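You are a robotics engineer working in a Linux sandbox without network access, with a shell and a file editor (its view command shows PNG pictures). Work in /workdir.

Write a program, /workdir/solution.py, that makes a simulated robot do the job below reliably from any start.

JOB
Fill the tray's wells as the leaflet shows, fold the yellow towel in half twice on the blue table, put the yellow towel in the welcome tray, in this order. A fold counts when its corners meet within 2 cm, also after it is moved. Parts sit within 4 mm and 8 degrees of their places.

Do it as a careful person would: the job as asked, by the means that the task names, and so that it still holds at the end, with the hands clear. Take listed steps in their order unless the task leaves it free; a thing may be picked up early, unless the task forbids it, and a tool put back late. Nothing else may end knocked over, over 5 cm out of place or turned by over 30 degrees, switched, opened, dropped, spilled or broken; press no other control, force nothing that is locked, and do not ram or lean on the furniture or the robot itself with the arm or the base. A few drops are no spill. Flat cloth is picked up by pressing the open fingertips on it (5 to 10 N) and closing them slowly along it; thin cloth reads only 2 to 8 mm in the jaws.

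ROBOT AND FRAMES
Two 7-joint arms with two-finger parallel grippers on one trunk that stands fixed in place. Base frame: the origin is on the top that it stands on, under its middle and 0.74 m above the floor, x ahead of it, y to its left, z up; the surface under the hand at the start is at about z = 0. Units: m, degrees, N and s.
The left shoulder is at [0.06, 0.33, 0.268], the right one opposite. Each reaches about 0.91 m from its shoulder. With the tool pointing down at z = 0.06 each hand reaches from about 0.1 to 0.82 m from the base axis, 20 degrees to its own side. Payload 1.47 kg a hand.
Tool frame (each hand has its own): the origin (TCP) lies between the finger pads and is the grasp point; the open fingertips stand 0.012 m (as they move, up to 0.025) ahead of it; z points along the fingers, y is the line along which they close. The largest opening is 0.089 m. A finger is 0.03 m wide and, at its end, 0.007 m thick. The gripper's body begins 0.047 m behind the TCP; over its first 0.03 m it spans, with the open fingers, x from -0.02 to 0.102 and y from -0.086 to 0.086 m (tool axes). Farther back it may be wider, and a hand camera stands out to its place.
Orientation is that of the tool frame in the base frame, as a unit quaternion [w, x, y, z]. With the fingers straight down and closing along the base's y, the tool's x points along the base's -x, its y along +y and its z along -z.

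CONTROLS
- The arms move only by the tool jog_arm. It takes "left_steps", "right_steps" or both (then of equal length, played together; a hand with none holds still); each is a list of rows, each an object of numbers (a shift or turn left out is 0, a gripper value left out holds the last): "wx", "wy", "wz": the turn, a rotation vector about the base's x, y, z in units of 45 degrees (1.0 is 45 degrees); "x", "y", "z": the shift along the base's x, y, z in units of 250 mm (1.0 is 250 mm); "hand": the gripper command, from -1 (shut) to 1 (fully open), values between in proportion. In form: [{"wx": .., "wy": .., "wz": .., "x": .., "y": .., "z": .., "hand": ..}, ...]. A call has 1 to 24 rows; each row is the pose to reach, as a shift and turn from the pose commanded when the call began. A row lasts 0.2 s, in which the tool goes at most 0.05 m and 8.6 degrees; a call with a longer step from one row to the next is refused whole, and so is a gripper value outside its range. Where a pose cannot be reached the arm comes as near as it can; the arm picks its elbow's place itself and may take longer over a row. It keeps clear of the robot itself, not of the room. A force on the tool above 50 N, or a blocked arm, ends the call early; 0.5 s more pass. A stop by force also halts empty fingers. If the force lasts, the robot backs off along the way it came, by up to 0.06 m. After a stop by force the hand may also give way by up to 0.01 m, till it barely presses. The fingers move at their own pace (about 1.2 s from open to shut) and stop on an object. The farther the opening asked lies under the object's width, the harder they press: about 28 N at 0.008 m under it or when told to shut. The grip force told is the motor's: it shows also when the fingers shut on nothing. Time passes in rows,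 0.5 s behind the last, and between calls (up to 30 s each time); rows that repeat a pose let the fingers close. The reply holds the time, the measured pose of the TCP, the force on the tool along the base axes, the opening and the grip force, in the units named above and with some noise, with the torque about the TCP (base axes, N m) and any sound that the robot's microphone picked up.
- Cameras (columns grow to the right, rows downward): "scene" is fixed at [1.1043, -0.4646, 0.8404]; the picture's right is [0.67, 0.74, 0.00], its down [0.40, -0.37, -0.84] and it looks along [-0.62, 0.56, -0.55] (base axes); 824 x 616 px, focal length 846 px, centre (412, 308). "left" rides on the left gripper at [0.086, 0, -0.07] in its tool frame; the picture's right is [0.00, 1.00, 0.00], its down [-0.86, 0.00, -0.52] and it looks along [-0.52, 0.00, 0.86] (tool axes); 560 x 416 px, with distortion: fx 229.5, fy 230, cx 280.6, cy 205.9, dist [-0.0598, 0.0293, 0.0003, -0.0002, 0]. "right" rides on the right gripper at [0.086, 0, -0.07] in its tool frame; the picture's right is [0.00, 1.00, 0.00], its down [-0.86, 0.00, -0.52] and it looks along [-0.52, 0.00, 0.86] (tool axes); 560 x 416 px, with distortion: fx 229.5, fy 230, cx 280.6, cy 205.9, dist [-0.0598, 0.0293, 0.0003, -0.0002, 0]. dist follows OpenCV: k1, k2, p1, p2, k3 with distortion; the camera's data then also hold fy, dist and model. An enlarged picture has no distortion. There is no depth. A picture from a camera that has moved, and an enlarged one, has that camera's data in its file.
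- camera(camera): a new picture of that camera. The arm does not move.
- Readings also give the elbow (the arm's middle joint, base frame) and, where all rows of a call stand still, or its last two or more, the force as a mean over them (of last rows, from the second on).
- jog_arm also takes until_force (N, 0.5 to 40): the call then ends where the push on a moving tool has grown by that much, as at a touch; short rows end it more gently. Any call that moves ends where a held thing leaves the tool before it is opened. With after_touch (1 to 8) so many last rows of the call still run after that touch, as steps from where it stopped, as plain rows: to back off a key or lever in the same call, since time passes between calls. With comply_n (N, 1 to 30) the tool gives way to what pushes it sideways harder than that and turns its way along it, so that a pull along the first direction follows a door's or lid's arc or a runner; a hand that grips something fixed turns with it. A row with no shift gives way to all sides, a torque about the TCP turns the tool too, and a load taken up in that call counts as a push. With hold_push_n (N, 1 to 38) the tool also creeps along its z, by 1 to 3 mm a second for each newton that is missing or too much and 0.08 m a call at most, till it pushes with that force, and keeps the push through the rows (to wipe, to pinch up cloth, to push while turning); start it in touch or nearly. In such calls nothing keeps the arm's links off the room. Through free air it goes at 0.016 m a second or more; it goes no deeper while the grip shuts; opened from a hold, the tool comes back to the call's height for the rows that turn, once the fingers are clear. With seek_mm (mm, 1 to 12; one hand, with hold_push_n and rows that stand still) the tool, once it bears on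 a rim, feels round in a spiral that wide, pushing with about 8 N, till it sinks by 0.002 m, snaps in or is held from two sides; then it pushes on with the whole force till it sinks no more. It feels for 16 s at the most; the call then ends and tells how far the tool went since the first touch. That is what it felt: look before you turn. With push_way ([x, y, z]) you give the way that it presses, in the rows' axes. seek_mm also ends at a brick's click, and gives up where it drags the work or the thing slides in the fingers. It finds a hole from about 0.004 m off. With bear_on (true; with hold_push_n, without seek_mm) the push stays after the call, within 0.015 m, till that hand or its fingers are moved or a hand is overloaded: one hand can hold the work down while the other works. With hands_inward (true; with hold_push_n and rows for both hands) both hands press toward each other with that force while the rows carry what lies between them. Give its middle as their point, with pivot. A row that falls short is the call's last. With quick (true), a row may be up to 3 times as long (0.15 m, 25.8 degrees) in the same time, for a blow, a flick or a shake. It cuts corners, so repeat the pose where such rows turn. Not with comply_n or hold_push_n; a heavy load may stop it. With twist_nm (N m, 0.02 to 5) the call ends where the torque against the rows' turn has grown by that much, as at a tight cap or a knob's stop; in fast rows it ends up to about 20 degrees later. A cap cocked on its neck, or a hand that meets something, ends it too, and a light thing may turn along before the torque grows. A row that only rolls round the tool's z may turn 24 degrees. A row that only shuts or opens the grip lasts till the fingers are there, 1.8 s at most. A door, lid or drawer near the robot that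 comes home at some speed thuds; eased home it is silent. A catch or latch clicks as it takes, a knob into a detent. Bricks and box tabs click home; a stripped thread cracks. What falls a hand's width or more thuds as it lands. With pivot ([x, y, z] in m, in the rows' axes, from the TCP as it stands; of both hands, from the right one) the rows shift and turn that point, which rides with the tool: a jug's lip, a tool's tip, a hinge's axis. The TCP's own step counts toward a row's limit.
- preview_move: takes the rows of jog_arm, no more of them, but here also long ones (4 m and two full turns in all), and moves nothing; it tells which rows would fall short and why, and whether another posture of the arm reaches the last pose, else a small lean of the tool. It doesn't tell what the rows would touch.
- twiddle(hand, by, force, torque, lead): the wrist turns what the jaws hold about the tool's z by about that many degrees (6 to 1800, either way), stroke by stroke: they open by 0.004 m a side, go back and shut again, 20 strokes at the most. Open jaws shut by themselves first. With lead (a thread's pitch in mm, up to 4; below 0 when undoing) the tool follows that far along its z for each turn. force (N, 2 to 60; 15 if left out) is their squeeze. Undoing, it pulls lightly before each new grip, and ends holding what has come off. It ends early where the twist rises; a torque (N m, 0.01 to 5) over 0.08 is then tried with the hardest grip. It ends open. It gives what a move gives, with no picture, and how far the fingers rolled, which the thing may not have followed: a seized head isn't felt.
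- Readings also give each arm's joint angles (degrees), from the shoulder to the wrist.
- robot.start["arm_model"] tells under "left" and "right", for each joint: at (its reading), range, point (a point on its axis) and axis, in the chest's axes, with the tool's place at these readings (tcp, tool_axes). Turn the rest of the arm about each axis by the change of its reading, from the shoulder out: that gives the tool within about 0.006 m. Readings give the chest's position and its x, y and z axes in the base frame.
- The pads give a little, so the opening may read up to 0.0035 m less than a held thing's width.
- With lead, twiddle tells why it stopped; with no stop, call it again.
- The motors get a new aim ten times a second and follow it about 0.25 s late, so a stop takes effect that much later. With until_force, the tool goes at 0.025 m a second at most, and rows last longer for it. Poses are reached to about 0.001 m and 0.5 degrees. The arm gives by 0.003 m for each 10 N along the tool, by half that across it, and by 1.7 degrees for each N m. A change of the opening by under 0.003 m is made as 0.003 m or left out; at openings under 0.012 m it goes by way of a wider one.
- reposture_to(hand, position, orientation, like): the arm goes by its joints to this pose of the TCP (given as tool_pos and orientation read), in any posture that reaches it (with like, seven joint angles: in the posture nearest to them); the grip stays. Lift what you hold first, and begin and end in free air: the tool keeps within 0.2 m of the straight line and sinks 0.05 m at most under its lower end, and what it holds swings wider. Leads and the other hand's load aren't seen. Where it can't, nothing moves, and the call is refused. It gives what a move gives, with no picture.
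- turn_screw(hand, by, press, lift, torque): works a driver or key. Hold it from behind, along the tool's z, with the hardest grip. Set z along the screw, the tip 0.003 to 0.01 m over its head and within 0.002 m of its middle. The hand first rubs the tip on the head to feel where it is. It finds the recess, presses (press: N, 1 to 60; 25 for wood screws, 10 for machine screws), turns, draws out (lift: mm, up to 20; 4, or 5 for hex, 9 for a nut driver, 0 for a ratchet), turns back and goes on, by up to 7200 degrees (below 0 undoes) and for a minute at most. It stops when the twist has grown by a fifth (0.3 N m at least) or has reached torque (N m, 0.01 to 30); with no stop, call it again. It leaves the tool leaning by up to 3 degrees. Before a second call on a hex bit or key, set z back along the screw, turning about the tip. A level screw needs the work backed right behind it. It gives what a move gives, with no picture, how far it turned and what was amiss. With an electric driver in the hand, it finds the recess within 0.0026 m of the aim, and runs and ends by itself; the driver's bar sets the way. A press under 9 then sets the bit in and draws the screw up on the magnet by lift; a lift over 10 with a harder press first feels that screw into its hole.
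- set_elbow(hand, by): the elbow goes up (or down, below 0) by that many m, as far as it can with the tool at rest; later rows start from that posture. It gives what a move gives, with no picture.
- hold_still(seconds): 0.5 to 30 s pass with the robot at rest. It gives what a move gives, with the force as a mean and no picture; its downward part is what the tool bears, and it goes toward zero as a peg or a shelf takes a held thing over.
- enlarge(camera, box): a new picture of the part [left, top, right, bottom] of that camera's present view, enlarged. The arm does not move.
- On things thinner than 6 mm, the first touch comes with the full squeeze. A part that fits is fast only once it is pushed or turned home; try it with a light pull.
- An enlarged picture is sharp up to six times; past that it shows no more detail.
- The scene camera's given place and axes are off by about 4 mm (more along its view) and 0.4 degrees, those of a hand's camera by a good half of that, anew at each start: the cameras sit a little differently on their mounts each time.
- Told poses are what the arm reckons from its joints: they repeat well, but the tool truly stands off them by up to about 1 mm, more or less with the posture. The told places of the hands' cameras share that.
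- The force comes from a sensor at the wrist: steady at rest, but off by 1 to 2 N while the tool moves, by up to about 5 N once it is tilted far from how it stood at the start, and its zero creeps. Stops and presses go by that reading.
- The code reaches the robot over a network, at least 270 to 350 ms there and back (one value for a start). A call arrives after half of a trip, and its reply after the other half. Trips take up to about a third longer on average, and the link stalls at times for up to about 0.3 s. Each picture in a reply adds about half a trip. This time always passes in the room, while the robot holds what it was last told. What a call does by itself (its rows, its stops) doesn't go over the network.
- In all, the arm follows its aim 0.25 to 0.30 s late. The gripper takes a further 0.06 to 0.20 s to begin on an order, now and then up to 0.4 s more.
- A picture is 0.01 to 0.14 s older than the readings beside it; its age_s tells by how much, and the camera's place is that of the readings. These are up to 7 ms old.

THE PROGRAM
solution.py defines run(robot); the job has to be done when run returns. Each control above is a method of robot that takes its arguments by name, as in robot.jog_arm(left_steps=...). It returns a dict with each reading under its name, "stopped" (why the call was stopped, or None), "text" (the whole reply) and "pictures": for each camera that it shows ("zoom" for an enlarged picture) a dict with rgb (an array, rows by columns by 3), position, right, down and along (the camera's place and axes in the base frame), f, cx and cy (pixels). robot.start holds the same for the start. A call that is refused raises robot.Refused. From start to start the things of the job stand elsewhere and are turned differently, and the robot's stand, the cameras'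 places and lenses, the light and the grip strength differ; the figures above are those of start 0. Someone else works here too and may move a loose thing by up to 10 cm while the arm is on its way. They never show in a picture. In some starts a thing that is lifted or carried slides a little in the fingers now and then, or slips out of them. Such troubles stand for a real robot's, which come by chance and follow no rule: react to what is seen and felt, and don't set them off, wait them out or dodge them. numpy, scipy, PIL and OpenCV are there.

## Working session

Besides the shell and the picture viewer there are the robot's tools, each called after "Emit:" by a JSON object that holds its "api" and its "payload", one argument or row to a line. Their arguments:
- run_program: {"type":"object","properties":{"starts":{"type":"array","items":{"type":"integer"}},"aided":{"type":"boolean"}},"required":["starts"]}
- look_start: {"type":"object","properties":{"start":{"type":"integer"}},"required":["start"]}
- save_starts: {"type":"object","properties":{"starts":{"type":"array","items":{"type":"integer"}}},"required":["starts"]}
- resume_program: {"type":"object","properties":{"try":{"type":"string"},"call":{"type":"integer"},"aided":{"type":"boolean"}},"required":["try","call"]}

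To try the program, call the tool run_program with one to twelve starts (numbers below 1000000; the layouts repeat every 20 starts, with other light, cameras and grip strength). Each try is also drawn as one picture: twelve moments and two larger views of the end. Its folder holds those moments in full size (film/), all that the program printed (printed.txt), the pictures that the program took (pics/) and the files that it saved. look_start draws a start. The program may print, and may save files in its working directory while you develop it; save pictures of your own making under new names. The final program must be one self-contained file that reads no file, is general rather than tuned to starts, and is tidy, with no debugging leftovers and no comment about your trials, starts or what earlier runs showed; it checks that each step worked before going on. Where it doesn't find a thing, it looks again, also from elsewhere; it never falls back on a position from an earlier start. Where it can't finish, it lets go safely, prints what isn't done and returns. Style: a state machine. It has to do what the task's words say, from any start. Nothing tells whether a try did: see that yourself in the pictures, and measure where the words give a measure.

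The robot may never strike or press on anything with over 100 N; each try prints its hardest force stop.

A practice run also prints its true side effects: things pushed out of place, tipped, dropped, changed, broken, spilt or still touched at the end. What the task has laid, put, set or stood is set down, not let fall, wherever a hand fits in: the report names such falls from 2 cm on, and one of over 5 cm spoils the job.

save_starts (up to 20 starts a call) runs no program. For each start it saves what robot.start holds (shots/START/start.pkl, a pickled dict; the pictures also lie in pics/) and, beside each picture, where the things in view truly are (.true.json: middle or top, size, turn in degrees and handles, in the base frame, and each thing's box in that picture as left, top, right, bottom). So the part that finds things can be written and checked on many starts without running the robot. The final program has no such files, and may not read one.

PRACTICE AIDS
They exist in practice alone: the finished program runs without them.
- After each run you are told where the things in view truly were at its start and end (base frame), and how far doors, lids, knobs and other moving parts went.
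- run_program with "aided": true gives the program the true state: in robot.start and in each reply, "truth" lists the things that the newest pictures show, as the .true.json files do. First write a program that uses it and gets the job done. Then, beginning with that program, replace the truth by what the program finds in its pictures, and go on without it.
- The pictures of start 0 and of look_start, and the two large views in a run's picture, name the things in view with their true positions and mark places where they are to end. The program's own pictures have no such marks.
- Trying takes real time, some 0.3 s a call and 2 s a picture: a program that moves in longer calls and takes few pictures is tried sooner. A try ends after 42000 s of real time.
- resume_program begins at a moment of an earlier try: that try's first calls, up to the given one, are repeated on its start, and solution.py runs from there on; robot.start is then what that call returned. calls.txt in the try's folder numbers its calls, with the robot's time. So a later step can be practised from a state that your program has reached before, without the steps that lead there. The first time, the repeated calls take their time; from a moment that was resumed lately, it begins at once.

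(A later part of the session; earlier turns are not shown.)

```bash
cd /workdir/dev; cat p4_plan.py p3_things.py p3c_find.py
```

```text
from p3c_find import *
#<
# ----------------------------------------------------------------------------
# Planning how a part is taken and set down
# ----------------------------------------------------------------------------

CLEAR_HEIGHT = 0.115         # what is higher than this passes over all parts
SPARE_OPENING = 0.022

# hold: the tool's pose in the part's frame; width: the part's in the jaws; goal: the pose where it is set down;
# direct: whether the arm can keep one posture all the way
Carry = namedtuple("Carry", "part hand hold width goal into_well direct")


def finger_balls(opening):
    levels = [(tip_reach(opening) - 0.006, 0.004, 0.006), (0.002, 0.006, 0.007), (-0.016, 0.01, 0.01), (-0.036, 0.02, 0.014)]
    return np.array([[x * (0.015 - radius), side * (opening / 2 + out), z, radius]
                     for z, out, radius in levels for side in (-1, 1) for x in (-1, 1)])


def hand_room(tool, opening, pillars):
    """The least gap between the hand and the pillars or the furniture."""
    balls = np.vstack([finger_balls(opening), HAND_BALLS])
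    points = placed(tool, balls[:, :3])
    gaps = np.minimum(pillar_gaps(points, pillars), furniture_gaps(points + 0.012 * UP))
    return float((gaps - balls[:, 3]).min())


def open_for(width):
    return min(width + SPARE_OPENING, 0.085)


def over(tool, lowest):
    """The tool raised so far that a point now at the height `lowest` is clear of all parts."""
    return raised(tool, CLEAR_HEIGHT - lowest)


def tip_height(tool):
    return placed(tool, [[-0.015, 0.0, 0.025], [0.015, 0.0, 0.025]])[:, 2].min()


def pick_path(tool):
    hover = over(tool, tip_height(tool))
    return [hover] + polyline([hover, tool, over(tool, 0.0)])


def set_path(tool):
    hover = over(tool, 0.0)
    return [hover] + line(hover, tool)


def holds(part, pose, hand, pillars):
    """Ways to take the part where it is, the best first, as (hold, width)."""
    lying = not is_upright(pose)
    floor = placed(pose, part.points)[:, 2].min()
    options = []
    for pitch in (55, -45, 45, 65, -35, 35) if lying else (0, -12, -24, 12, 24, 36, -36):
        for spin in np.arange(0.0, 360.0, min(part.step, 90)):
            hold = Pose((0.55 * part.height if lying else part.grip_height) * UP, downward(spin, pitch))
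            tool = compose(pose, hold)
            if abs(tool.R[2, 1]) > 0.13 or tool.R[2, 2] > -0.5:
                continue
            tool = raised(tool, max(0.0, floor + 0.002 - tip_height(tool)))
            width = part.width(hold.R[:, 1])
            room = hand_room(tool, open_for(width), pillars)
            wrist = abs(wrap(heading(tool.R[:, 1]) + 90.0 - azimuth(hand, tool.p)))
            if room > 0.0:
                merit = 4 * min(room, 0.014) - 1e-4 * wrist - 1e-3 * abs(abs(pitch) - 45 * lying) + 0.1 * width
                options.append((merit, compose(inverse(pose), tool), width))
    return [option[1:] for option in sorted(options, key=lambda option: -option[0])]


def well_goals(part, tray, hold, width, pillars):
    """Poses of the part in its well for this hold, those first that let the camera see the well."""
    if not -0.45 < hold.R[2, 0] < 0.25:
        return []
    options = []
    for spin in np.arange(0.0, 360.0, part.step):
        goal = seat(part, tray, spin)
        tool = compose(goal, hold)
        room = hand_room(tool, width + 0.012, pillars)
        aside = abs(wrap(heading(tool.R[:, 1]) + 90.0 - heading(-tray.R[:, 1])))
        if room > 0.002:
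            options.append((4 * min(room, 0.012) - 2e-4 * aside, goal))
    return [goal for _, goal in sorted(options, key=lambda option: -option[0])]


def table_goals(hold, hand, pillars):
    """Free places in the table's middle where the left hand can take a part well."""
    spots = Grid((0.31, -0.03), (0.2, 0.36), 0.02).points(0.0).reshape(-1, 3)
    room = np.minimum(pillar_gaps(spots, pillars), 0.085)
    goals = []
    for spot in spots[np.argsort(np.linalg.norm(spots - [0.33, 0.0, 0.0], axis=1) - 8 * room)[:4]]:
        for wrist in (0, 30, -30, 60, -60, 150, -150, 100, -100):
            goal = standing(spot, azimuth(hand, spot) + wrist - heading(hold.R[:, 1]) - 90.0)
            if hand_room(compose(goal, hold), 0.08, pillars) > 0.006:
                goals.append(goal)
    return goals


def carry_path(hand, take, put):
    lift, lower = pick_path(take), set_path(put)
    return lift + arc(hand, lift[-1], lower[0]) + lower[1:]


def plan_carry(body, part, pose, tray, pillars, shunned, spare, aside=False):
    """Straight into the well if the left hand can do that, else (or if told `aside`) to a better place on the table."""
    known = {}

    def can_set(hand, tool):
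        key = (hand, *np.round(tool.p, 3), *np.round(tool.R.ravel(), 2))
        if key not in known:
            known[key] = not shunned(hand, tool) and body.can_do(hand, set_path(tool), spare)
        return known[key]

    def options(hand, into_well):
        for hold, width in holds(part, pose, hand, pillars):
            tool = compose(pose, hold)
            goals = well_goals(part, tray, hold, width, pillars) if into_well else table_goals(hold, hand, pillars)
            if goals and not shunned(hand, tool) and body.can_do(hand, pick_path(tool), spare):
                feasible = (goal for goal in goals if can_set(hand, compose(goal, hold)))
                yield from (Carry(part, hand, hold, width, goal, into_well, False) for goal in itertools.islice(feasible, 3))

    ways = [(hand, False) for hand in sorted(HANDS, key=lambda hand: abs(np.linalg.norm(pose.p[:2] - SHOULDER[hand]) - 0.45))]
    if is_upright(pose) and not aside:
        ways.insert(0, ("left", True))
    for hand, into_well in ways:
        if np.linalg.norm(pose.p[:2] - SHOULDER[hand]) > 0.8:
            continue
        first = None
        for carry in itertools.islice(options(hand, into_well), 24):
            if body.can_do(hand, carry_path(hand, compose(pose, carry.hold), compose(carry.goal, carry.hold)), spare):
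                return carry._replace(direct=True)
            first = first or carry
        if first:
            return first
    return None
from p2_view import *
#<
# ----------------------------------------------------------------------------
# The parts and the tray
# ----------------------------------------------------------------------------

TRAY_HALF = np.array([0.15, 0.16])
WELL_TOP, TRAY_FLOOR = 0.030, 0.006
WELL_ROW = -0.104            # the wells' x in the tray's frame
BED_MIDDLE = 0.038           # the x of the towel's compartment


def lathe(profile):
    """Points of a body turned about z, from its (radius, z) profile in mm."""
    circle = direction(np.arange(0.0, 360.0, 7.5)).T
    return np.array([[*(radius * c), z] for radius, z in profile for c in circle]) / 1000


def bottle(radius, shoulder, neck, top, colour, cap_colour):
    """A bottle's body and cap, from its measures in mm."""
    body = [(radius, 0.0), (radius, shoulder), (0.7 * radius + 2.9, 0.4 * shoulder + 0.6 * neck), (9.6, neck)]
    return [(lathe(body), colour), (lathe([(9.1, neck), (9.1, top - 0.7), (8.4, top)]), cap_colour)]


def rounded_box(size, radius):
    """Points of a box with rounded edges that stands on z = 0, from its size in mm."""
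    ways = np.array([unit(way) for way in itertools.product((0, 1, 2), repeat=3) if any(way)])
    corner = np.array(size) / 2 - radius + radius * ways
    points = np.vstack([corner * signs for signs in itertools.product((-1, 1), repeat=3)])
    return (points + [0, 0, size[2] / 2]) / 1000


class Part:
    """A part's shape (convex pieces with their colours) and its well. Its origin is under its foot."""

    def __init__(self, name, pieces, grip_height, well_y, well_half, step):
        self.name, self.pieces, self.grip_height = name, pieces, grip_height
        self.well, self.well_half = np.array([WELL_ROW, well_y]), np.array(well_half)
        self.step = step         # it looks alike when turned by multiples of this angle
        self.points = np.vstack([points for points, _ in pieces])
        self.half = self.points.max(0)[:2]
        self.height = self.points[:, 2].max()
        self.is_round = step < 90
        self.middle = self.height / 2 * UP
        self.skin, self.normals, self.paints = self.sample_skin()

    def sample_skin(self):
        """Points all over the surface, their normals and the colours that each may have."""
        ways = Rotation.random(90, random_state=1).apply(UP) * [*self.half, self.height / 2]
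        faces = ConvexHull(self.points).equations
        along = ways @ faces[:, :3].T
        reach = np.where(along > 1e-9, -(faces[:, 3] + faces[:, :3] @ self.middle) / np.maximum(along, 1e-9), np.inf)
        skin, normals = self.middle + 0.9 * reach.min(1)[:, None] * ways, faces[reach.argmin(1), :3]
        (body, colour), (_, top_colour) = self.pieces[0], self.pieces[-1]
        paints = []
        for point, normal in zip(skin, normals):
            level = point[2] / body[:, 2].max()
            if level > 1 or normal[2] > 0.9:
                paints.append((top_colour,))
                point[:2] *= 0.75 if level > 1 else 1.0
            elif len(self.pieces) == 1 and abs(normal[1]) > 0.9 and level > 0.42 and abs(point[0]) < 0.018:
                paints.append(("label",))
            else:
                paints.append((colour, "label") if top_colour in ("white", "brown") and level > 0.35 else (colour,))
        return skin, normals, paints

    def width(self, across):
        return float(np.ptp(self.points @ across))

    def pillars(self, pose):
        """Upright cylinders that cover the part at this pose."""
        radius, spare = self.half[1], self.half[0] - self.half[1]
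        spots = placed(pose, [[x, 0.0, z] for x in {-spare, 0.0, spare} for z in np.linspace(0.1, 0.9, 4) * self.height])
        top = placed(pose, self.points)[:, 2].max()
        return np.array([[x, y, radius + 0.001, top] for x, y, _ in spots])


# In the leaflet's order.
PARTS = [
    Part("tumbler", [(lathe([(27.4, 0), (28.1, 84.6)]), "blue"), (lathe([(25.7, 84.7)]), "hollow")],
         0.062, 0.1156, (0.0285, 0.0285), 15),
    Part("shampoo", bottle(15.4, 53.4, 61.0, 77.2, "green", "white"), 0.054, 0.0487, (0.0165, 0.0165), 15),
    Part("gel", bottle(14.1, 60.6, 67.8, 84.2, "orange", "white"), 0.056, -0.0043, (0.0152, 0.0152), 15),
    Part("lotion", bottle(13.1, 67.5, 74.6, 91.2, "white", "brown"), 0.060, -0.0553, (0.014, 0.014), 15),
    Part("soap", [(rounded_box((48.4, 18.9, 61.3), 2.8), "pink")], 0.055, -0.1099, (0.0256, 0.0106), 180),
]


def seat(part, tray, spin=0.0):
    """The part's pose in its well."""
    return compose(tray, standing(at(part.well, TRAY_FLOOR), spin))


def is_upright(pose):
    return pose.R[2, 2] > 0.95
from p3b_fit import *
#<
# ----------------------------------------------------------------------------
# Finding the parts and the tray
# ----------------------------------------------------------------------------

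def colour_scores(part, views, middles, turns):
    """How well the pictures show the part at each of many poses; 1 is best."""
    skin = middles[:, None] + (part.skin - part.middle) @ turns.transpose(0, 2, 1)
    normals = part.normals @ turns.transpose(0, 2, 1)
    own = part.pieces[0][1]
    total, seen = np.zeros(len(middles)), np.full(len(middles), 0.15)
    for view in views:
        toward = view.position - middles
        facing = (normals @ (toward / np.linalg.norm(toward, axis=1, keepdims=True))[..., None])[..., 0]
        pixels = view.project(skin)
        visible = view.sees(skin) * (1 - view.read(view.colour("black"), pixels))
        weights = np.maximum(facing, 0.0)
        weights /= weights.sum(1, keepdims=True)
        fits = np.zeros(facing.shape)
        for paint in set(part.paints):
            these = [p == paint for p in part.paints]
            fits[:, these] = view.read(view.colour(*paint), pixels[:, these])
        rim = np.abs(facing) < 0.4
        halo = (view.sample(view.colour(own), skin + 0.011 * normals) * rim).sum(1) / np.maximum(rim.sum(1), 1)
        share = (weights * visible).sum(1)
        total += (weights * visible * fits).sum(1) - 0.8 * halo * share
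        seen += share
    return total / seen


def climb(score, middle, R, slack, rounds=5, count=160):
    """Improves a pose by trying random changes that get smaller; slack is in mm and degrees."""
    random, best = np.random.default_rng(0), -np.inf
    for k in range(rounds):
        changes = random.normal(size=(count, 6)) * slack * 0.65 ** k
        changes[0] = 0.0
        middles, turns = middle + changes[:, :3] / 1000, turn(changes[:, 3:]) @ R
        scores = score(middles, turns)
        middle, R, best = middles[scores.argmax()], turns[scores.argmax()], scores.max()
    return best, middle, R


def rests(part, fallen):
    """The ways in which a part can rest on a level top, as (orientation, height of its middle)."""
    ways = [([0, 0, 0], part.height / 2, 360 if part.is_round else 15, 180)]
    if fallen:
        ways += [([0, 90, 0], part.half[0], 20, 360), ([0, 180, 0], part.height / 2, 360 if part.is_round else 15, 180)]
        ways += [] if part.is_round else [([90, 0, 0], part.half[1], 20, 360)]
    return [(turn([0, 0, yaw]) @ turn(tip), height) for tip, height, step, span in ways for yaw in range(0, span, step)]


def refine_part(part, views, pose, free=False, reaches=(5, 3, 2, 1.5)):
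    slack = [6, 6, 4, 6, 6, 6] if free else [6, 6, 0.3, 0.1, 0.1, 0.1 if part.is_round and is_upright(pose) else 8]
    return fit_outline(views, part_sketch(part), pose, slack, reaches, pivot=placed(pose, part.middle))


def settle_part(part, views, pose, free=False):
    """The best of the outline fits that start at the pose and a little beside it."""
    away = unit(at(pose.p - views[0].position, 0.0))
    shifts = [by * away for by in (0.0, 0.005, -0.005, -0.01)] + [by * np.cross(UP, away) for by in (0.004, -0.004)]
    fits = [refine_part(part, views, Pose(pose.p + shift, pose.R), free) for shift in shifts]
    return max(fits, key=lambda fit: fit[1])[0]


def part_merit(part, views, pose):
    """How surely the part is at this pose, by colours and edges; above 0.3 it is there."""
    colours = colour_scores(part, views, placed(pose, [part.middle]), pose.R[None])[0]
    edges = fit_outline(views, part_sketch(part), pose, [0.01] * 6, (2,))[1]
    return max(colours, 0.0) * (0.35 + edges)


def find_part(part, views, spots, fallen=False):
    """The likeliest pose of a part over these spots of the table, and its merit."""
    def score(middles, turns):
        return colour_scores(part, views, middles, turns)

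    hints = [cv2.dilate(view.colour(part.pieces[-1][1] if part.name == "lotion" else part.pieces[0][1]), disc(12))
             for view in views]
    trials = []
    for R, height in rests(part, fallen):
        for lift in (0.0, 0.025) if fallen else (0.0,):
            middles = spots + (height + lift) * UP
            hinted = [view.sees(middles) * view.sample(hint, middles) for view, hint in zip(views, hints)]
            middles = middles[np.max(hinted, 0) > 0.7]
            if len(middles):
                scores = score(middles, np.tile(R, (len(middles), 1, 1)))
                trials += [(scores[k], middles[k], R, lift) for k in np.argsort(-scores)[:12]]
    trials.sort(key=lambda trial: -trial[0])
    tried, found = [], [(None, 0.0)]
    for _, middle, R, lift in trials:
        if len(tried) >= (7 if fallen else 3):
            break
        if any(np.linalg.norm(middle - m) < 0.02 and R[:, 2] @ S[:, 2] > 0.8 and abs(R[2, 1] - S[2, 1]) < 0.5
               for m, S in tried):
            continue
        tried.append((middle, R))
        for free in ([True] if lift else [False, True] if fallen else [False]):
            _, centre, S = climb(score, middle, R, np.array([6, 6, 8, 12, 12, 12] if free else [5, 5, 0, 0, 0, 10]))
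            pose = settle_part(part, views, Pose(centre - S @ part.middle, S), free)
            if placed(pose, part.points)[:, 2].min() > -0.006:
                found.append((pose, part_merit(part, views, pose) * (0.85 if free else 1.0)))
    return max(found, key=lambda entry: entry[1])


def level_search(view, image, points, weights, around, shifts, yaws):
    """The level pose near `around` at which the weighted points see the most in the image."""
    moves = np.array([[x, y, 0.0] for x in shifts[0] for y in shifts[1]])
    best = (-np.inf, around)
    for yaw in yaws:
        pose = Pose(around.p, turn([0.0, 0.0, yaw]) @ around.R)
        spots = placed(pose, points) + moves[:, None]
        scores = (view.sample(image, spots) * view.sees(spots)) @ weights / np.abs(weights).sum()
        scores -= 0.05 * np.linalg.norm(moves, axis=1) + 1e-4 * abs(yaw)
        if scores.max() > best[0]:
            best = (scores.max(), Pose(pose.p + moves[scores.argmax()], pose.R))
    return best


def steps(reach, step):
    return np.arange(-reach, reach + step / 2, step)


def tray_by_outline(view, around, reach, yaws):
    """The tray's pose within a few mm, from where the oak ends."""
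    oak = (2 * view.colour("oak") - 1) * (1 - view.colour("black", "yellow"))
    along = np.linspace(-0.93, 0.93, 12)
    square = np.array([way for t in along for way in ([1, t], [-1, t], [t, 1], [t, -1])])
    weights = np.repeat([1.0, -1.0], len(square))
    pose = around
    for gap, shifts, turns in ((0.014, (steps(reach[0], 0.012), steps(reach[1], 0.012)), yaws),
                               (0.005, (steps(0.015, 0.003),) * 2, steps(4, 1.0))):
        flat = np.vstack([square * (TRAY_HALF - gap), square * (TRAY_HALF + gap)])
        score, pose = level_search(view, oak, np.hstack([flat, np.full((len(flat), 1), 0.024)]), weights, pose, shifts, turns)
    return score, pose


def tray_by_wells(view, around, empty, in_the_way, reach):
    """The tray's pose from the rims of the empty wells, and the share of them that is seen there."""
    sketch = wells_sketch(empty, in_the_way)
    rim = sketch(view, around)[0][::3]
    if len(rim) < 6:
        return around, 0.0
    centres = np.array([at(part.well, WELL_TOP) for part in empty])
    outward = rim - centres[np.linalg.norm(rim[:, None] - centres, axis=2).argmin(1)]
    outward *= 0.0025 / np.linalg.norm(outward, axis=1, keepdims=True)
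    pivot = rim.mean(0)
    shifted = compose(around, standing(pivot, 0.0))
    _, shifted = level_search(view, view.shades.mean(2), np.vstack([rim + outward, rim - outward]) - pivot,
                              np.repeat([1.0, -1.0], len(rim)), shifted, (steps(reach, 0.0015),) * 2, steps(200 * reach, 1.0))
    guess = compose(shifted, standing(-pivot, 0.0))
    return fit_outline([view], sketch, guess, [3, 3, 0.8, 0.15, 0.15, 1], (2, 1, 1), pivot=shifted.p, dark_inside=True)


def find_tray(view, empty, in_the_way=(), last=None):
    """The tray's pose, or None. Without a last pose its empty wells tell which way it faces."""
    if last is None:
        score, rough = tray_by_outline(view, standing([0.27, 0.62, 0.0], 0.0), (0.15, 0.26), steps(45, 3.0))
        guesses = [compose(rough, standing(np.zeros(3), 90.0 * k)) for k in range(4)]
    else:
        score, rough = tray_by_outline(view, last, (0.12, 0.12), steps(24, 3.0))
        guesses = [rough]
    if not empty:
        return rough if score > 0.38 else None
    pose, support = max((tray_by_wells(view, guess, empty, in_the_way, 0.015) for guess in guesses), key=lambda fit: fit[1])
    return pose if support > 0.55 else None


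def part_in_hand(part, view, tool, hold, felt=False):
    """The pose of a held part, which may have slid or swung between the pads, or None.

    With `felt`, a touch has just told how far down it hangs.
    """
    downs = (0.0,) if felt else (0.0, 0.004, -0.004, 0.008, 0.012, -0.008, 0.016)
    trials = [(ahead, down, 0) for ahead in (0.0, 0.003, -0.003) for down in downs]
    trials += [(0.0, down, swing) for swing in (6, -6, 14, -14, 22, -22) for down in downs[:4]]
    best, best_support = None, 0.56
    for count, (ahead, down, swing) in enumerate(trials):
        moved = Pose(tool.p + tool.R @ [ahead, 0.0, 0.0] - down * UP, tool.R @ turn([0.0, swing, 0.0]))
        slack = [2.5, 1.0, 0.7 if felt else 4, 0.6, 5 if swing else 0.6, 0.3]
        pose, support = fit_outline([view], part_sketch(part), compose(moved, inverse(hold)), slack, (3, 2, 1, 1),
                                    axes=downward(heading(tool.R[:, 1]) + 90.0), pivot=tool.p)
        support -= 2 * abs(down) + 0.08 * bool(swing)
        if support > best_support:
            best, best_support = pose, support
        if best_support > 0.7 and count >= 3 * len(downs) - 1:
            break
    return best


def well_shows(part, view, tray):
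    """What the picture shows in the part's well: "part", "nothing", or None if it does not tell."""
    def outside_well(view, pose):
        points, normals = part_sketch(part)(view, pose)
        shown = (points[:, 2] > WELL_TOP) & (view.sample(view.colour("black"), placed(pose, points)) < 0.5)
        return points[shown], normals[shown]

    trays = [Pose(tray.p + 0.003 * at(way, 0.0), tray.R) for way in ([0, 0], [1, 0], [-1, 0], [0, 1], [0, -1])]
    outline = max(fit_outline([view], outside_well, seat(part, pose), [2, 2, 0.5, 0.5, 0.5, 1], (3, 2, 1))[1] for pose in trays)
    rim = max(fit_outline([view], wells_sketch([part]), pose, [2, 2, 0.5, 0.15, 0.15, 0.3], (3, 2, 1), dark_inside=True)[1]
              for pose in trays)
    return "part" if outline > max(0.62, rim + 0.1) else "nothing" if rim > max(0.65, outline + 0.15) else None
```

```bash
cd /workdir/dev; sed -n 285,398p p7_towel.py
```

```text
                    self.scene.park(OTHER[hand])
                    self.take_corners({hand: tip}, {hand: pitch}, {hand: inward}, one_layer=True)
                    self.misses = 0
                    return self.trail(hand)
        raise Setback("no hand can reach a tip of the towel")

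    def lift_towel_out(self):
        """Pinches the towel that lies badly in the tray, and takes it back to the table."""
        body, core = self.body, self.outline.core
        body.side_by_side = False
        self.scene.park("right")
        for yaw in azimuth("left", core) + np.array([0.0, 45.0, -45.0, 90.0, -90.0]):
            inward = direction(yaw + 90.0)
            pinch = Pinch(core + 0.03 * inward, inward, downward(yaw), 0.06, 0.005, 0.0)
            lifted = pinch_pose(pinch, pinch.closed, 0.25)
            lifting = [lifted, raised(staging("left", lifted), CARRY_HEIGHT - lifted.p[2])]
            path = [pinch_pose(pinch, pinch.opening, 0.16)] + pinch_path(pinch, lifting)
            if self.has_room([pinch_pose(pinch, pinch.opening, 0.02)], pinch.opening) and body.can_do("left", path):
                body.travel({"left": path}, pinch.opening)
                self.cloth.take({"left": pinch}, free_down_to=0.08)
                self.cloth.follow([{"left": pose} for pose in lifting])
                return self.trail("left")
        return State.DRAW_OUT

    def trail(self, hand):
        """Lifts what one hand holds till it hangs free, and lays it down toward that hand's side."""
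        body, here, path = self.body, self.body.pose(hand), self.trail_path(hand)
        clear = CARRY_HEIGHT if apart(here, self.scene.tray) < 0.24 else 0.2
        self.cloth.follow([{hand: Pose(at(here.p, max(here.p[2], clear)), here.R)}])
        body.travel({hand: path})
        self.cloth.follow([{hand: pose} for pose in path[1:]])
        body.grip([hand], 0.05)
        self.cloth.rise([hand], 0.1 * UP)
        self.drawn_by, self.hangs = hand, 0
        return State.VIEW_TOWEL

    def hang_out(self, one_layer):
        """Takes the chosen corners and hangs the towel out taut. Returns half the hands' span."""
        body = self.body
        tips, pitches = self.choice
        along = unit(tips["left"] - tips["right"])
        self.hangs += 1
        self.drawn_by = None
        self.take_corners(tips, pitches, {hand: -SIDE[hand] * along for hand in HANDS}, one_layer)
        half = max(0.1, apart(body.pose("left"), body.pose("right")) / 2 - 0.005)
        self.cloth.follow([{hand: body.shifted(hand, 0.07 * UP) for hand in HANDS},
                           self.abreast(half, 0.45, 0.3, 0.0), self.abreast(half, *HANGING)])
        body.move(self.abreast(0.3, *HANGING), until_force=2)
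        self.cloth.check(HANDS)
        return apart(body.pose("left"), body.pose("right")) / 2 - 0.002

    def lay_back(self, half, stations):
        self.cloth.follow([self.abreast(half - 0.4 * max(0.0, half - 0.23) * (x < 0.3), x, z, pitch) for x, z, pitch in stations])
        self.body.grip(HANDS, 0.05)
        self.cloth.rise(HANDS, [-0.01, 0.0, 0.08])
        return State.VIEW_TOWEL

    def spread_towel(self):
        return self.lay_back(self.hang_out(one_layer=False), HALF_LAID[:-1] + LAID)

    def lower_hem(self):
        """The ends (left, right) of the hem that lies on the table under the hands, if it is whole and flat."""
        outline = Outline([self.scene.look(hand) for hand in HANDS], Grid((0.45, self.centre), (0.24, 0.72), 0.001), 0.003)
        left, right = (outline.corner_near(np.array([0.45, self.centre + SIDE[hand] * TOWEL_LENGTH / 2]), 0.07) for hand in HANDS)
        if left is None or right is None or min(left.quality, right.quality) < 0.2:
            return None
        square = abs(np.linalg.norm(left.p - right.p) - TOWEL_LENGTH) < 0.03 and abs(left.p[0] - right.p[0]) < 0.05
        return (left.p, right.p) if square and outline.waviness(right, left) < 0.004 else None

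    def make_first_fold(self):
        """Lays the hanging towel's lower half on the table and the held hem on the lower one."""
        half = self.hang_out(one_layer=True)
        self.cloth.follow([self.abreast(half, *station) for station in HALF_LAID + [(0.35, 0.115, 10.0)]])
        hem = self.lower_hem()
        if hem is None:
            return self.lay_back(half, LAID)
        along = unit(hem[0] - hem[1])
        middle, ahead = np.mean(hem, 0) + STAGGER * along, forward_of(along)
        R = downward(heading(ahead))
        self.cloth.follow([{hand: Pose(at(middle - back * ahead + SIDE[hand] * half * along, z), R) for hand in HANDS}
                           for back, z in ((0.08, 0.1), (0.04, 0.07), (0.018, 0.042))])
        laid = {hand: Pinch(middle - 0.018 * ahead + SIDE[hand] * (half - 0.0025) * along, -SIDE[hand] * along, R, 0.055, 0.005, 0.0)
                for hand in HANDS}
        self.cloth.unroll(laid)
        self.cloth.rise(HANDS, 0.03 * UP)
        self.cloth.smooth({hand: pinch._replace(anchor=pinch.anchor + 0.008 * pinch.inward, opening=0.06, closed=0.025)
                           for hand, pinch in laid.items()})
        self.cloth.rise(HANDS, 0.08 * UP)
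        return State.CHECK_STRIP

    def check_strip(self):
        """Measures the once folded towel and finds the front corners of its ends."""
        self.checkpoint = State.CHECK_STRIP
        strip = rectangle_of(self.overview())
        if not strip.measures(TOWEL_LENGTH, TOWEL_WIDTH / 2):
            return self.start_over()
        ahead = forward_of(strip.along)
        self.ends = {hand: strip.corner(SIDE[hand] * strip.along, ahead) for hand in HANDS}
        self.go_both({hand: [over_corner(end, ahead)] for hand, end in self.ends.items()}, 0.06)
        for hand in HANDS:
            corner, spread = self.inspect_corner(hand, self.ends[hand], 0.0, 2)
            if spread is None:
                return self.look_again(State.CHECK_STRIP)
            if self.too_far_apart(spread, 0.016, "the first fold"):
                return self.start_over()
            self.ends[hand] = corner.p
        return State.SECOND_FOLD

    def inspect_corner(self, hand, spot, floor, layers):
        """The folded towel's corner near this spot and how far its layers lie apart; None for what does not show."""
        view, top = self.scene.look(hand), floor + layers * LAYER
        corner = Outline([view], around(spot), (floor + top) / 2).corner_near(spot, 0.035)
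        if corner is None:
            return None, None
```

```bash
cd /workdir/dev; cat p1_motion.py
```

```text
import contextlib
import copy
import enum
import itertools
from collections import Counter, namedtuple

import cv2
import numpy as np
from scipy import ndimage
from scipy.optimize import least_squares
from scipy.spatial import ConvexHull
from scipy.spatial.transform import Rotation

# ----------------------------------------------------------------------------
# Geometry
# ----------------------------------------------------------------------------

HANDS = ("left", "right")
OTHER = {"left": "right", "right": "left"}
SIDE = {"left": 1.0, "right": -1.0}
SHOULDER = {"left": np.array([0.06, 0.33]), "right": np.array([0.06, -0.33])}
FULL_OPENING = 0.089
TABLE_FRONT = 0.52           # roughly; it is measured where it matters
ELBOW_MIN_X = -0.03          # farther back, the elbow would meet the wall
AMPLE = 0.008                # the margin of a posture that is sure to work
UP = np.array([0.0, 0.0, 1.0])

Pose = namedtuple("Pose", "p R")


class Setback(Exception):
    """A step did not work; the state machine looks again and retries."""


class OutOfReach(Setback):
    """An arm cannot make a move."""


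def wrap(angle, period=360.0):
    return (angle + period / 2) % period - period / 2


def heading(v):
    return float(np.degrees(np.arctan2(v[1], v[0])))


def direction(angle):
    return np.array([np.cos(np.radians(angle)), np.sin(np.radians(angle))])


def unit(v):
    return np.asarray(v, float) / max(np.linalg.norm(v), 1e-12)


def at(xy, z):
    return np.array([xy[0], xy[1], z], float)


def turn(vector):
    """Rotation matrix of a rotation vector in degrees."""
    return Rotation.from_rotvec(vector, degrees=True).as_matrix()


def turn_between(R0, R1):
    """Rotation vector (degrees) that takes orientation R0 to R1."""
    return Rotation.from_matrix(R1 @ R0.T).as_rotvec(degrees=True)


def orientation_of(quaternion):
    w, x, y, z = quaternion
    return Rotation.from_quat([x, y, z, w]).as_matrix()


def downward(yaw, pitch=0.0, roll=0.0):
    """Fingers down, the camera side (tool x) toward yaw; pitch swings the tips to that side."""
    c, s = direction(yaw)
    level = np.array([[c, s, 0.0], [s, -c, 0.0], [0.0, 0.0, -1.0]])
    return level @ turn([0.0, pitch, 0.0]) @ turn([roll, 0.0, 0.0])


PARKED = {"left": Pose(np.array([0.43, 0.58, 0.32]), downward(0.0)),
          "right": Pose(np.array([0.33, -0.62, 0.32]), downward(-45.0))}


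def compose(a, b):
    return Pose(a.p + a.R @ b.p, a.R @ b.R)


def inverse(a):
    return Pose(-a.R.T @ a.p, a.R.T)


def placed(pose, points):
    return pose.p + np.asarray(points) @ pose.R.T


def standing(p, yaw):
    return Pose(np.asarray(p, float), turn([0.0, 0.0, yaw]))


def raised(pose, by):
    return Pose(pose.p + by * UP, pose.R)


def azimuth(hand, p):
    return heading(np.asarray(p)[:2] - SHOULDER[hand])


def tip_reach(opening):
    """How far the fingertips stand ahead of the TCP at this opening."""
    sine = -0.151 + opening / 0.11
    return 0.025 - 0.055 * (0.9885 - np.sqrt(1 - sine ** 2))


def rows_between(a, b, step, swing=7.5):
    angle = np.linalg.norm(turn_between(a.R, b.R))
    return max(1, int(np.ceil(max(np.linalg.norm(b.p - a.p) / step, angle / swing))))


def line(a, b, step=0.04, rows=None):
    """Poses along the straight way from a to b, without a."""
    rows = rows or rows_between(a, b, step)
    spin = turn_between(a.R, b.R)
    return [Pose(a.p + (b.p - a.p) * k / rows, turn(spin * k / rows) @ a.R) for k in range(1, rows + 1)]


def polyline(poses, step=0.04):
    return [pose for a, b in zip(poses, poses[1:]) for pose in line(a, b, step)]


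def arc(hand, a, b, wide=False):
    """A way from a to b round the shoulder that never winds the wrist past its stop.

    It keeps back from the table's front, unless it is to go wide round the arm's base.
    """
    def polar(pose):
        lean = Rotation.align_vectors([pose.R[:, 2]], [-UP])[0]
        angle = azimuth(hand, pose.p)
        wrist = wrap(heading(lean.inv().apply(pose.R[:, 0])) - angle)
        radius = np.linalg.norm(pose.p[:2] - SHOULDER[hand])
        return np.array([angle, radius, pose.p[2], wrist, *lean.as_rotvec(degrees=True)])

    first, last = polar(a), polar(b)
    swing = abs(last[0] - first[0])

    def pose_at(u):
        c = first + (last - first) * u
        radius = c[1] + max(0.0, (0.42 if wide else 0.33) - c[1]) * min(1.0, 4 * u, 4 * (1 - u)) * (swing > 25.0 or wide)
        if not wide:
            front = max(0.41, a.p[0] - swing * u / 200.0, b.p[0] - swing * (1 - u) / 200.0)
            radius = min(radius, (front - SHOULDER[hand][0]) / max(direction(c[0])[0], 0.1))
        return Pose(at(SHOULDER[hand] + radius * direction(c[0]), c[2]), turn(c[4:]) @ downward(c[0] + c[3]))

    fine = [pose_at(u) for u in np.linspace(0, 1, 41)]
    effort = [max(np.linalg.norm(n.p - m.p) / 0.045, np.linalg.norm(turn_between(m.R, n.R)) / 7.5, 1e-6)
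              for m, n in zip(fine, fine[1:])]
    total = np.concatenate([[0.0], np.cumsum(effort)])
    marks = np.linspace(0, total[-1], int(np.ceil(total[-1])) + 1)[1:]
    return [pose_at(u) for u in np.interp(marks, total, np.linspace(0, 1, 41))]


def staging(hand, pose):
    """A free pose on the way to or from this one, where the arm can change its posture."""
    angle = azimuth(hand, pose.p)
    free = SIDE[hand] * np.clip(SIDE[hand] * angle, -25.0, 45.0)
    return Pose(at(SHOULDER[hand] + 0.44 * direction(free), max(pose.p[2], 0.26)), turn([0.0, 0.0, free - angle]) @ pose.R)


def way_in(hand, path):
    free = staging(hand, path[0])
    return [free] + arc(hand, free, path[0]) + path[1:]


# ----------------------------------------------------------------------------
# Arms
# ----------------------------------------------------------------------------

# Balls (x, y, z, radius; tool frame) that cover the gripper's body, its camera and the wrist.
HAND_BALLS = np.array([[0.0, 0.0, -0.085, 0.04], [0.0, 0.0, -0.14, 0.047], [0.0, 0.0, -0.2, 0.048],
                       [0.0, 0.0, -0.255, 0.052], [0.078, 0.0, -0.072, 0.026], [-0.038, 0.0, -0.11, 0.028],
                       [0.0, 0.052, -0.062, 0.024], [0.0, -0.052, -0.062, 0.024]])
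FINGER_BALLS = np.array([[0.0, 0.038, -0.013, 0.03], [0.0, -0.038, -0.013, 0.03]])
# The cylinders round the arms' bases that the robot keeps its hands out of.
GUARDS = np.array([[*SHOULDER[hand], 0.078, 0.32] for hand in HANDS])


def pillar_gaps(points, pillars):
    """Distances of points from upright cylinders (x, y, radius, top) that stand on the table."""
    across = np.linalg.norm(points[..., None, :2] - pillars[:, :2], axis=-1) - pillars[:, 2]
    above = points[..., None, 2] - pillars[:, 3]
    return np.where(above > 0, np.hypot(np.maximum(across, 0.0), above), across).min(-1)


def furniture_gaps(points):
    """Distances of points from the table, the walls, the arms' bases, the camera post and the leaflet."""
    x, y, z = np.moveaxis(points, -1, 0)
    feet = np.array([[0.02, 0.0, 0.043, 0.1], [*SHOULDER["left"], 0.052, 0.32], [*SHOULDER["right"], 0.052, 0.32],
                     [*SHOULDER["left"], 0.066, 0.012], [*SHOULDER["right"], 0.066, 0.012]])
    post = np.hypot(x - 0.018 + 0.16 * z, y) - 0.017
    leaflet = np.maximum(0.834 * (x - 0.047) + 0.551 * z, 0.39 - y)
    table = np.maximum(z, x - TABLE_FRONT)
    return np.min([table, x + 0.17, 1.04 - y, pillar_gaps(points, feet), post, leaflet], 0)


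class ArmModel:
    """Foresees an arm's joints along a path, for many postures at once."""

    def __init__(self, hand, model, chest):
        self.hand = hand
        self.zero = np.array(model["at"])
        self.limits = np.array(model["range"])
        self.points = np.array(model["point"]) + chest
        self.axes = np.array([unit(axis) for axis in model["axis"]])
        self.tcp = np.array(model["tcp"]) + chest
        self.tool = Rotation.from_matrix(np.array(model["tool_axes"]).T).as_matrix()
        self.cross = np.array([np.cross(np.eye(3), axis) for axis in self.axes])
        self.neighbour = None    # the balls that cover the other arm

    def forward(self, q):
        """Joint points, joint axes, TCP and tool orientation for postures q (n by 7)."""
        angles = np.radians(q - self.zero)[:, :, None, None]
        spins = np.eye(3) + np.sin(angles) * self.cross + (1 - np.cos(angles)) * (self.cross @ self.cross)
        R, shift = np.tile(np.eye(3), (len(q), 1, 1)), np.zeros((len(q), 3))
        points, axes = [], []
        for j in range(7):
            points.append(R @ self.points[j] + shift)
            axes.append(R @ self.axes[j])
            R = R @ spins[:, j]
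            shift = points[-1] - R @ self.points[j]
        return np.stack(points, 1), np.stack(axes, 1), R @ self.tcp + shift, R @ self.tool

    def solve(self, q, pose, rounds=2, keep_first=False):
        """Least joint motion from q toward the pose, as the arm itself moves; also the miss."""
        q = q.copy()
        for done in range(rounds + 1):
            points, axes, tcp, R = self.forward(q)
            error = np.hstack([pose.p - tcp, Rotation.from_matrix(pose.R @ R.transpose(0, 2, 1)).as_rotvec()])
            if done == rounds:
                return q, np.linalg.norm(error * [1, 1, 1, 0.1, 0.1, 0.1], axis=1)
            Jt = np.concatenate([np.cross(axes, tcp[:, None] - points), axes], 2)
            if keep_first:
                Jt[:, 0] = 0.0
            gram = Jt.transpose(0, 2, 1) @ Jt + 1e-6 * np.eye(6)
            step = np.degrees(Jt @ np.linalg.solve(gram, error[..., None]))[..., 0]
            q += step / np.maximum(1.0, np.abs(step).max(1, keepdims=True) / 25.0)

    def balls(self, q):
        """Centres and radii of balls that cover the hand, the forearm and the upper arm, and the elbow."""
        points, axes, tcp, R = self.forward(q)
        shoulder, elbow, wrist = points[:, None, 1], points[:, None, 3], points[:, None, 5]
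        hand = np.vstack([FINGER_BALLS, HAND_BALLS])
        centres = [tcp[:, None] + hand[:, :3] @ R.transpose(0, 2, 1),
                   wrist + SIDE[self.hand] * np.arange(0.0, 0.31, 0.06)[:, None] * axes[:, None, 4],
                   elbow + np.linspace(0.0, 0.8, 5)[:, None] * (shoulder - elbow),
                   shoulder + np.array([[-0.07], [0.07]]) * axes[:, None, 1]]
        return np.hstack(centres), np.concatenate([hand[:, 3], [0.058] * 6, [0.08] * 5, [0.05] * 2]), points

    def margin(self, q):
        """Room (m) left to the furniture, the other arm and the joint stops; below 0 there is none."""
        centres, radii, points = self.balls(q)
        elbow, hand, lower = points[:, 3], slice(0, 10), slice(2, 16)
        room = 2 * (furniture_gaps(centres[:, lower]) - radii[lower]).min(1) - 0.012
        others, other_radii = self.neighbour
        apart = (np.linalg.norm(centres[:, :, None] - others, axis=3) - radii[:, None] - other_radii).min((1, 2))
        guard = np.minimum((pillar_gaps(centres[:, hand], GUARDS) - radii[hand]).min(1), apart - 0.025)
        wall = np.minimum(elbow[:, 0] - ELBOW_MIN_X, points[:, 2, 0] - ELBOW_MIN_X + 0.04)
        post = np.hypot(elbow[:, 0] - 0.02 + 0.16 * elbow[:, 2], elbow[:, 1]) - 0.085
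        stops = np.minimum(q - self.limits[:, 0], self.limits[:, 1] - q).min(1)
        stretch = q[:, 3] - 32.0
        height = elbow[:, 2] - np.where(elbow[:, 1] > 0.4, 0.38, 0.28)
        return np.min([room, AMPLE + 0.4 * guard, wall, post, height, (stops - 1.5) * 0.004, stretch * 0.002], 0)

    def postures(self, pose):
        """Elbow-up postures that reach the pose, with the elbow swung to various sides."""
        sign = -SIDE[self.hand]
        toward = azimuth(self.hand, pose.p - 0.25 * pose.R[:, 2])
        swings = np.arange(-105.0, 106.0, 15.0)
        q = np.zeros((len(swings), 7))
        q[:] = [0.0, -15.0, 0.0, 115.0, 0.0, 70.0, -sign * wrap(heading(pose.R[:, 1]) + 90.0 - toward)]
        q[:, 0], q[:, 2] = sign * (toward + swings), -sign * swings * 0.8
        q, miss = self.solve(q, pose, rounds=14, keep_first=True)
        q[:, 6] = wrap(q[:, 6])
        return q[(miss < 0.001) & (self.margin(q) > 0) & (np.abs(q[:, 4]) < 120) & (q[:, 5] > 5)]

    def trace(self, q, path):
        """The postures at the end of a jogged path and the least margin on the way."""
        margin = np.full(len(q), 1.0)
        for pose in path:
            q, miss = self.solve(q, pose)
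            margin = np.minimum(margin, np.where(miss < 0.004, self.margin(q), -1.0))
        return q, margin

    def good_postures(self, path, near, spare=0.0):
        """The postures at path[0] from which the rest can be jogged, the safest first."""
        q = self.postures(path[0])
        if not len(q):
            return q
        margin = np.minimum(self.margin(q), self.trace(q, path[1:])[1])
        merit = np.minimum(margin, 0.04) - 5e-5 * np.abs(q - near).sum(1) - 1e-4 * np.abs(q[:, 4])
        return q[[k for k in np.argsort(-merit) if margin[k] > spare]]

    def halfway(self, q0, q1):
        """The posture half way between two, with the tool brought up to their height."""
        _, _, (a, middle, b), turns = self.forward(np.linspace(q0, q1, 3))
        return self.solve((q0 + q1)[None] / 2, Pose(at(middle, max(middle[2], (a[2] + b[2]) / 2)), turns[1]), rounds=6)[0][0]

    def joint_route(self, q0, q1):
        """Postures to pass on a joint move from q0 to q1 that stays high and off the wall, or None."""
        allowed = min(0.0, self.margin(q0[None])[0]) - 0.004
        ends = self.forward(np.array([q0, q1]))[2]
        floor = max(min(0.19, ends[0, 2] - 0.005), ends[:, 2].min() - 0.06)
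        toward = np.mean([azimuth(self.hand, p) for p in ends])
        stretched = np.array([-SIDE[self.hand] * toward, 5.0, 0.0, 85.0, 0.0, 90.0, (q0[6] + q1[6]) / 2])

        def leg(a, b, splits):
            q = np.linspace(a, b, 17)
            tcp = self.forward(q)[2]
            if (self.margin(q).min() >= allowed and tcp[:, 2].min() >= max(floor, tcp[[0, -1], 2].min() - 0.035)
                    and np.linalg.norm(tcp - np.linspace(tcp[0], tcp[-1], 17), axis=1).max() <= 0.15):
                return [b]
            return via(a, self.halfway(a, b), b, splits - 1) if splits else None

        def via(a, middle, b, splits):
            first = leg(a, middle, splits)
            second = first and leg(middle, b, splits)
            return second and first + second

        return leg(q0, q1, 1) or via(q0, stretched, q1, 1) or via(q0, stretched, q1, 2)


class Body:
    """The robot's controls, in base-frame poses and openings."""

    def __init__(self, robot):
        self.robot = robot
        self.state = robot.start
        chest = np.array(robot.start["chest position"])
        self.arms = {hand: ArmModel(hand, robot.start["arm_model"][hand], chest) for hand in HANDS}
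        self.side_by_side = False    # while the hands move together, only the other arm's shoulder is in the way

    def is_parked(self, hand):
        return np.linalg.norm(self.pose(hand).p - PARKED[hand].p) < 0.02

    def arm(self, hand, alone=False):
        """The hand's arm model, with the other arm where it is now. Of an arm that will move, only the shoulder counts."""
        centres, radii, _ = self.arms[OTHER[hand]].balls(self.joints(OTHER[hand])[None])
        will_move = self.side_by_side or (alone and not self.is_parked(OTHER[hand]))
        some = slice(-2, None) if will_move else slice(None)
        self.arms[hand].neighbour = centres[0, some], radii[some]
        return self.arms[hand]

    def call(self, control, **arguments):
        try:
            reply = getattr(self.robot, control)(**arguments)
        except self.robot.Refused as refusal:
            raise OutOfReach(f"{control} was refused: {refusal}") from None
        if "left_tool_pos" in reply:
            self.state = reply
        return reply

    def pose(self, hand):
        return Pose(np.array(self.state[hand + "_tool_pos"]), orientation_of(self.state[hand + "_orientation"]))

    def joints(self, hand):
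        return np.array(self.state[hand + "_joint angles"])

    def opening(self, hand):
        return self.state[hand + "_opening"]

    def grip_force(self, hand):
        return self.state[hand + "_grasp_force"]

    def force(self, hand):
        return np.array(self.state[hand + "_ft_force"])

    def rows(self, hand, path, opening=None, here=None):
        here, rows, spin = here or self.pose(hand), [], np.zeros(3)
        for pose in path:
            short = turn_between(here.R, pose.R)
            spin = min((short, short - 360.0 * unit(short)), key=lambda way: np.linalg.norm(way - spin))
            values = np.concatenate([(pose.p - here.p) / 0.25, spin / 45.0])
            rows.append(dict(zip(("x", "y", "z", "wx", "wy", "wz"), values.tolist())))
            if opening is not None:
                rows[-1]["hand"] = self.grip_value(opening)
        return rows

    @staticmethod
    def grip_value(opening):
        return float(np.clip(2 * opening / FULL_OPENING - 1, -1, 1))

    def jog(self, paths, opening=None, step=0.048, **options):
        """Plays the hands' paths together, in rows no longer than `step`. True if an until_force touch ended them."""
        fine = {hand: [self.pose(hand)] for hand in paths}
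        for k in range(max(map(len, paths.values()))):
            aims = {hand: path[min(k, len(path) - 1)] for hand, path in paths.items()}
            rows = max(rows_between(fine[hand][-1], pose, step, 8.0) for hand, pose in aims.items())
            for hand, pose in aims.items():
                fine[hand] += line(fine[hand][-1], pose, rows=rows)
        for first in range(1, max(map(len, fine.values())), 24):
            parts = {hand: path[first:first + 24] for hand, path in fine.items()}
            steps = {hand + "_steps": self.rows(hand, part, opening, fine[hand][first - 1]) for hand, part in parts.items()}
            stopped = self.call("jog_arm", **steps, **options)["stopped"]
            if stopped and "until_force" in options and "as was asked" in stopped:
                return True
            if stopped:
                raise Setback(stopped.split(";")[0])
            for hand, part in parts.items():
                if np.linalg.norm(self.pose(hand).p - part[-1].p) > 0.012:
                    raise OutOfReach(f"the {hand} hand fell short of its aim")
        return False

    def move(self, targets, opening=None, step=0.04, **options):
        """Straight moves of one or both hands that end together."""
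        return self.jog({hand: [pose] for hand, pose in targets.items()}, opening, step, **options)

    def shifted(self, hand, shift):
        here = self.pose(hand)
        return Pose(here.p + shift, here.R)

    def grip(self, hands, opening):
        self.call("jog_arm", **{hand + "_steps": [{"hand": self.grip_value(opening)}] for hand in hands})

    def can_do(self, hand, path, spare=AMPLE):
        """Whether the arm can come in to path[0] and jog the rest in one posture, once the other is out of the way."""
        return len(self.arm(hand, alone=True).good_postures(way_in(hand, path), self.joints(hand), spare)) > 0

    def can_jog(self, hand, path, ask=True):
        """Whether the arm can jog this path from its present posture."""
        arm, q = self.arm(hand), self.joints(hand)[None]
        if arm.trace(q, path)[1][0] < min(0.0, arm.margin(q)[0] - 0.003):
            return False
        if not ask or self.side_by_side:
            return True
        some = [path[k] for k in np.unique(np.linspace(0, len(path) - 1, 24).round().astype(int))]
        reply = self.call("preview_move", **{hand + "_steps": self.rows(hand, some)})
        return "fall short" not in reply["text"]

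    def route(self, hand, plan):
        """A path to plan[0] that leaves the arm fit for the rest of the plan; it may change its posture first."""
        for wide in (False, True):
            path = arc(hand, self.pose(hand), plan[0], wide)
            if self.can_jog(hand, path + plan):
                return path
        way, tried = way_in(hand, plan), []
        for goal in self.arm(hand).good_postures(way, self.joints(hand)):
            if len(tried) < 4 and all(np.abs(goal - other).max() > 25.0 for other in tried):
                tried.append(goal)
                if self.reposture(hand, goal) and self.can_jog(hand, way):
                    return way[:len(way) - len(plan) + 1]
        raise OutOfReach(f"the {hand} arm has no safe way there")

    def travel(self, plans, opening=None):
        """Takes each hand through free air to plan[0], in a posture fit for the rest of its plan."""
        self.jog({hand: self.route(hand, plan) for hand, plan in plans.items()}, opening)

    def come_clear(self, hand):
        """Jogs toward a free place, as far as the present posture allows."""
        here = self.pose(hand)
        free = staging(hand, here)
        if np.linalg.norm(here.p - free.p) < 0.1 and here.p[2] > 0.2:
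            return
        above = Pose(at(here.p, free.p[2]), here.R)
        ways = [arc(hand, here, free), line(here, above) + arc(hand, above, free)]
        parts = [way[:n] for way in ways for n in range(1, len(way) + 1) if self.can_jog(hand, way[:n], ask=False)]
        if parts:
            self.jog({hand: max(parts, key=lambda part: 3 * part[-1].p[2] - np.linalg.norm(part[-1].p - free.p))})

    def reposture(self, hand, goal):
        """Goes by the joints to this posture, from a free place. True if it got there."""
        self.come_clear(hand)
        arm = self.arm(hand)
        route, splits = arm.joint_route(self.joints(hand), goal), 3
        if route is None:
            return False
        while route:
            _, _, (p,), (R,) = arm.forward(route[0][None])
            x, y, z, w = Rotation.from_matrix(R).as_quat().tolist()
            try:
                reply = self.call("reposture_to", hand=hand, position=p.tolist(), orientation=[w, x, y, z], like=route[0].tolist())
            except OutOfReach:
                if not splits:
                    return False
                route, splits = [(self.joints(hand) + route[0]) / 2] + route, splits - 1
                continue
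            if reply["stopped"]:
                raise Setback(reply["stopped"].split(";")[0])
            route.pop(0)
        return True
```

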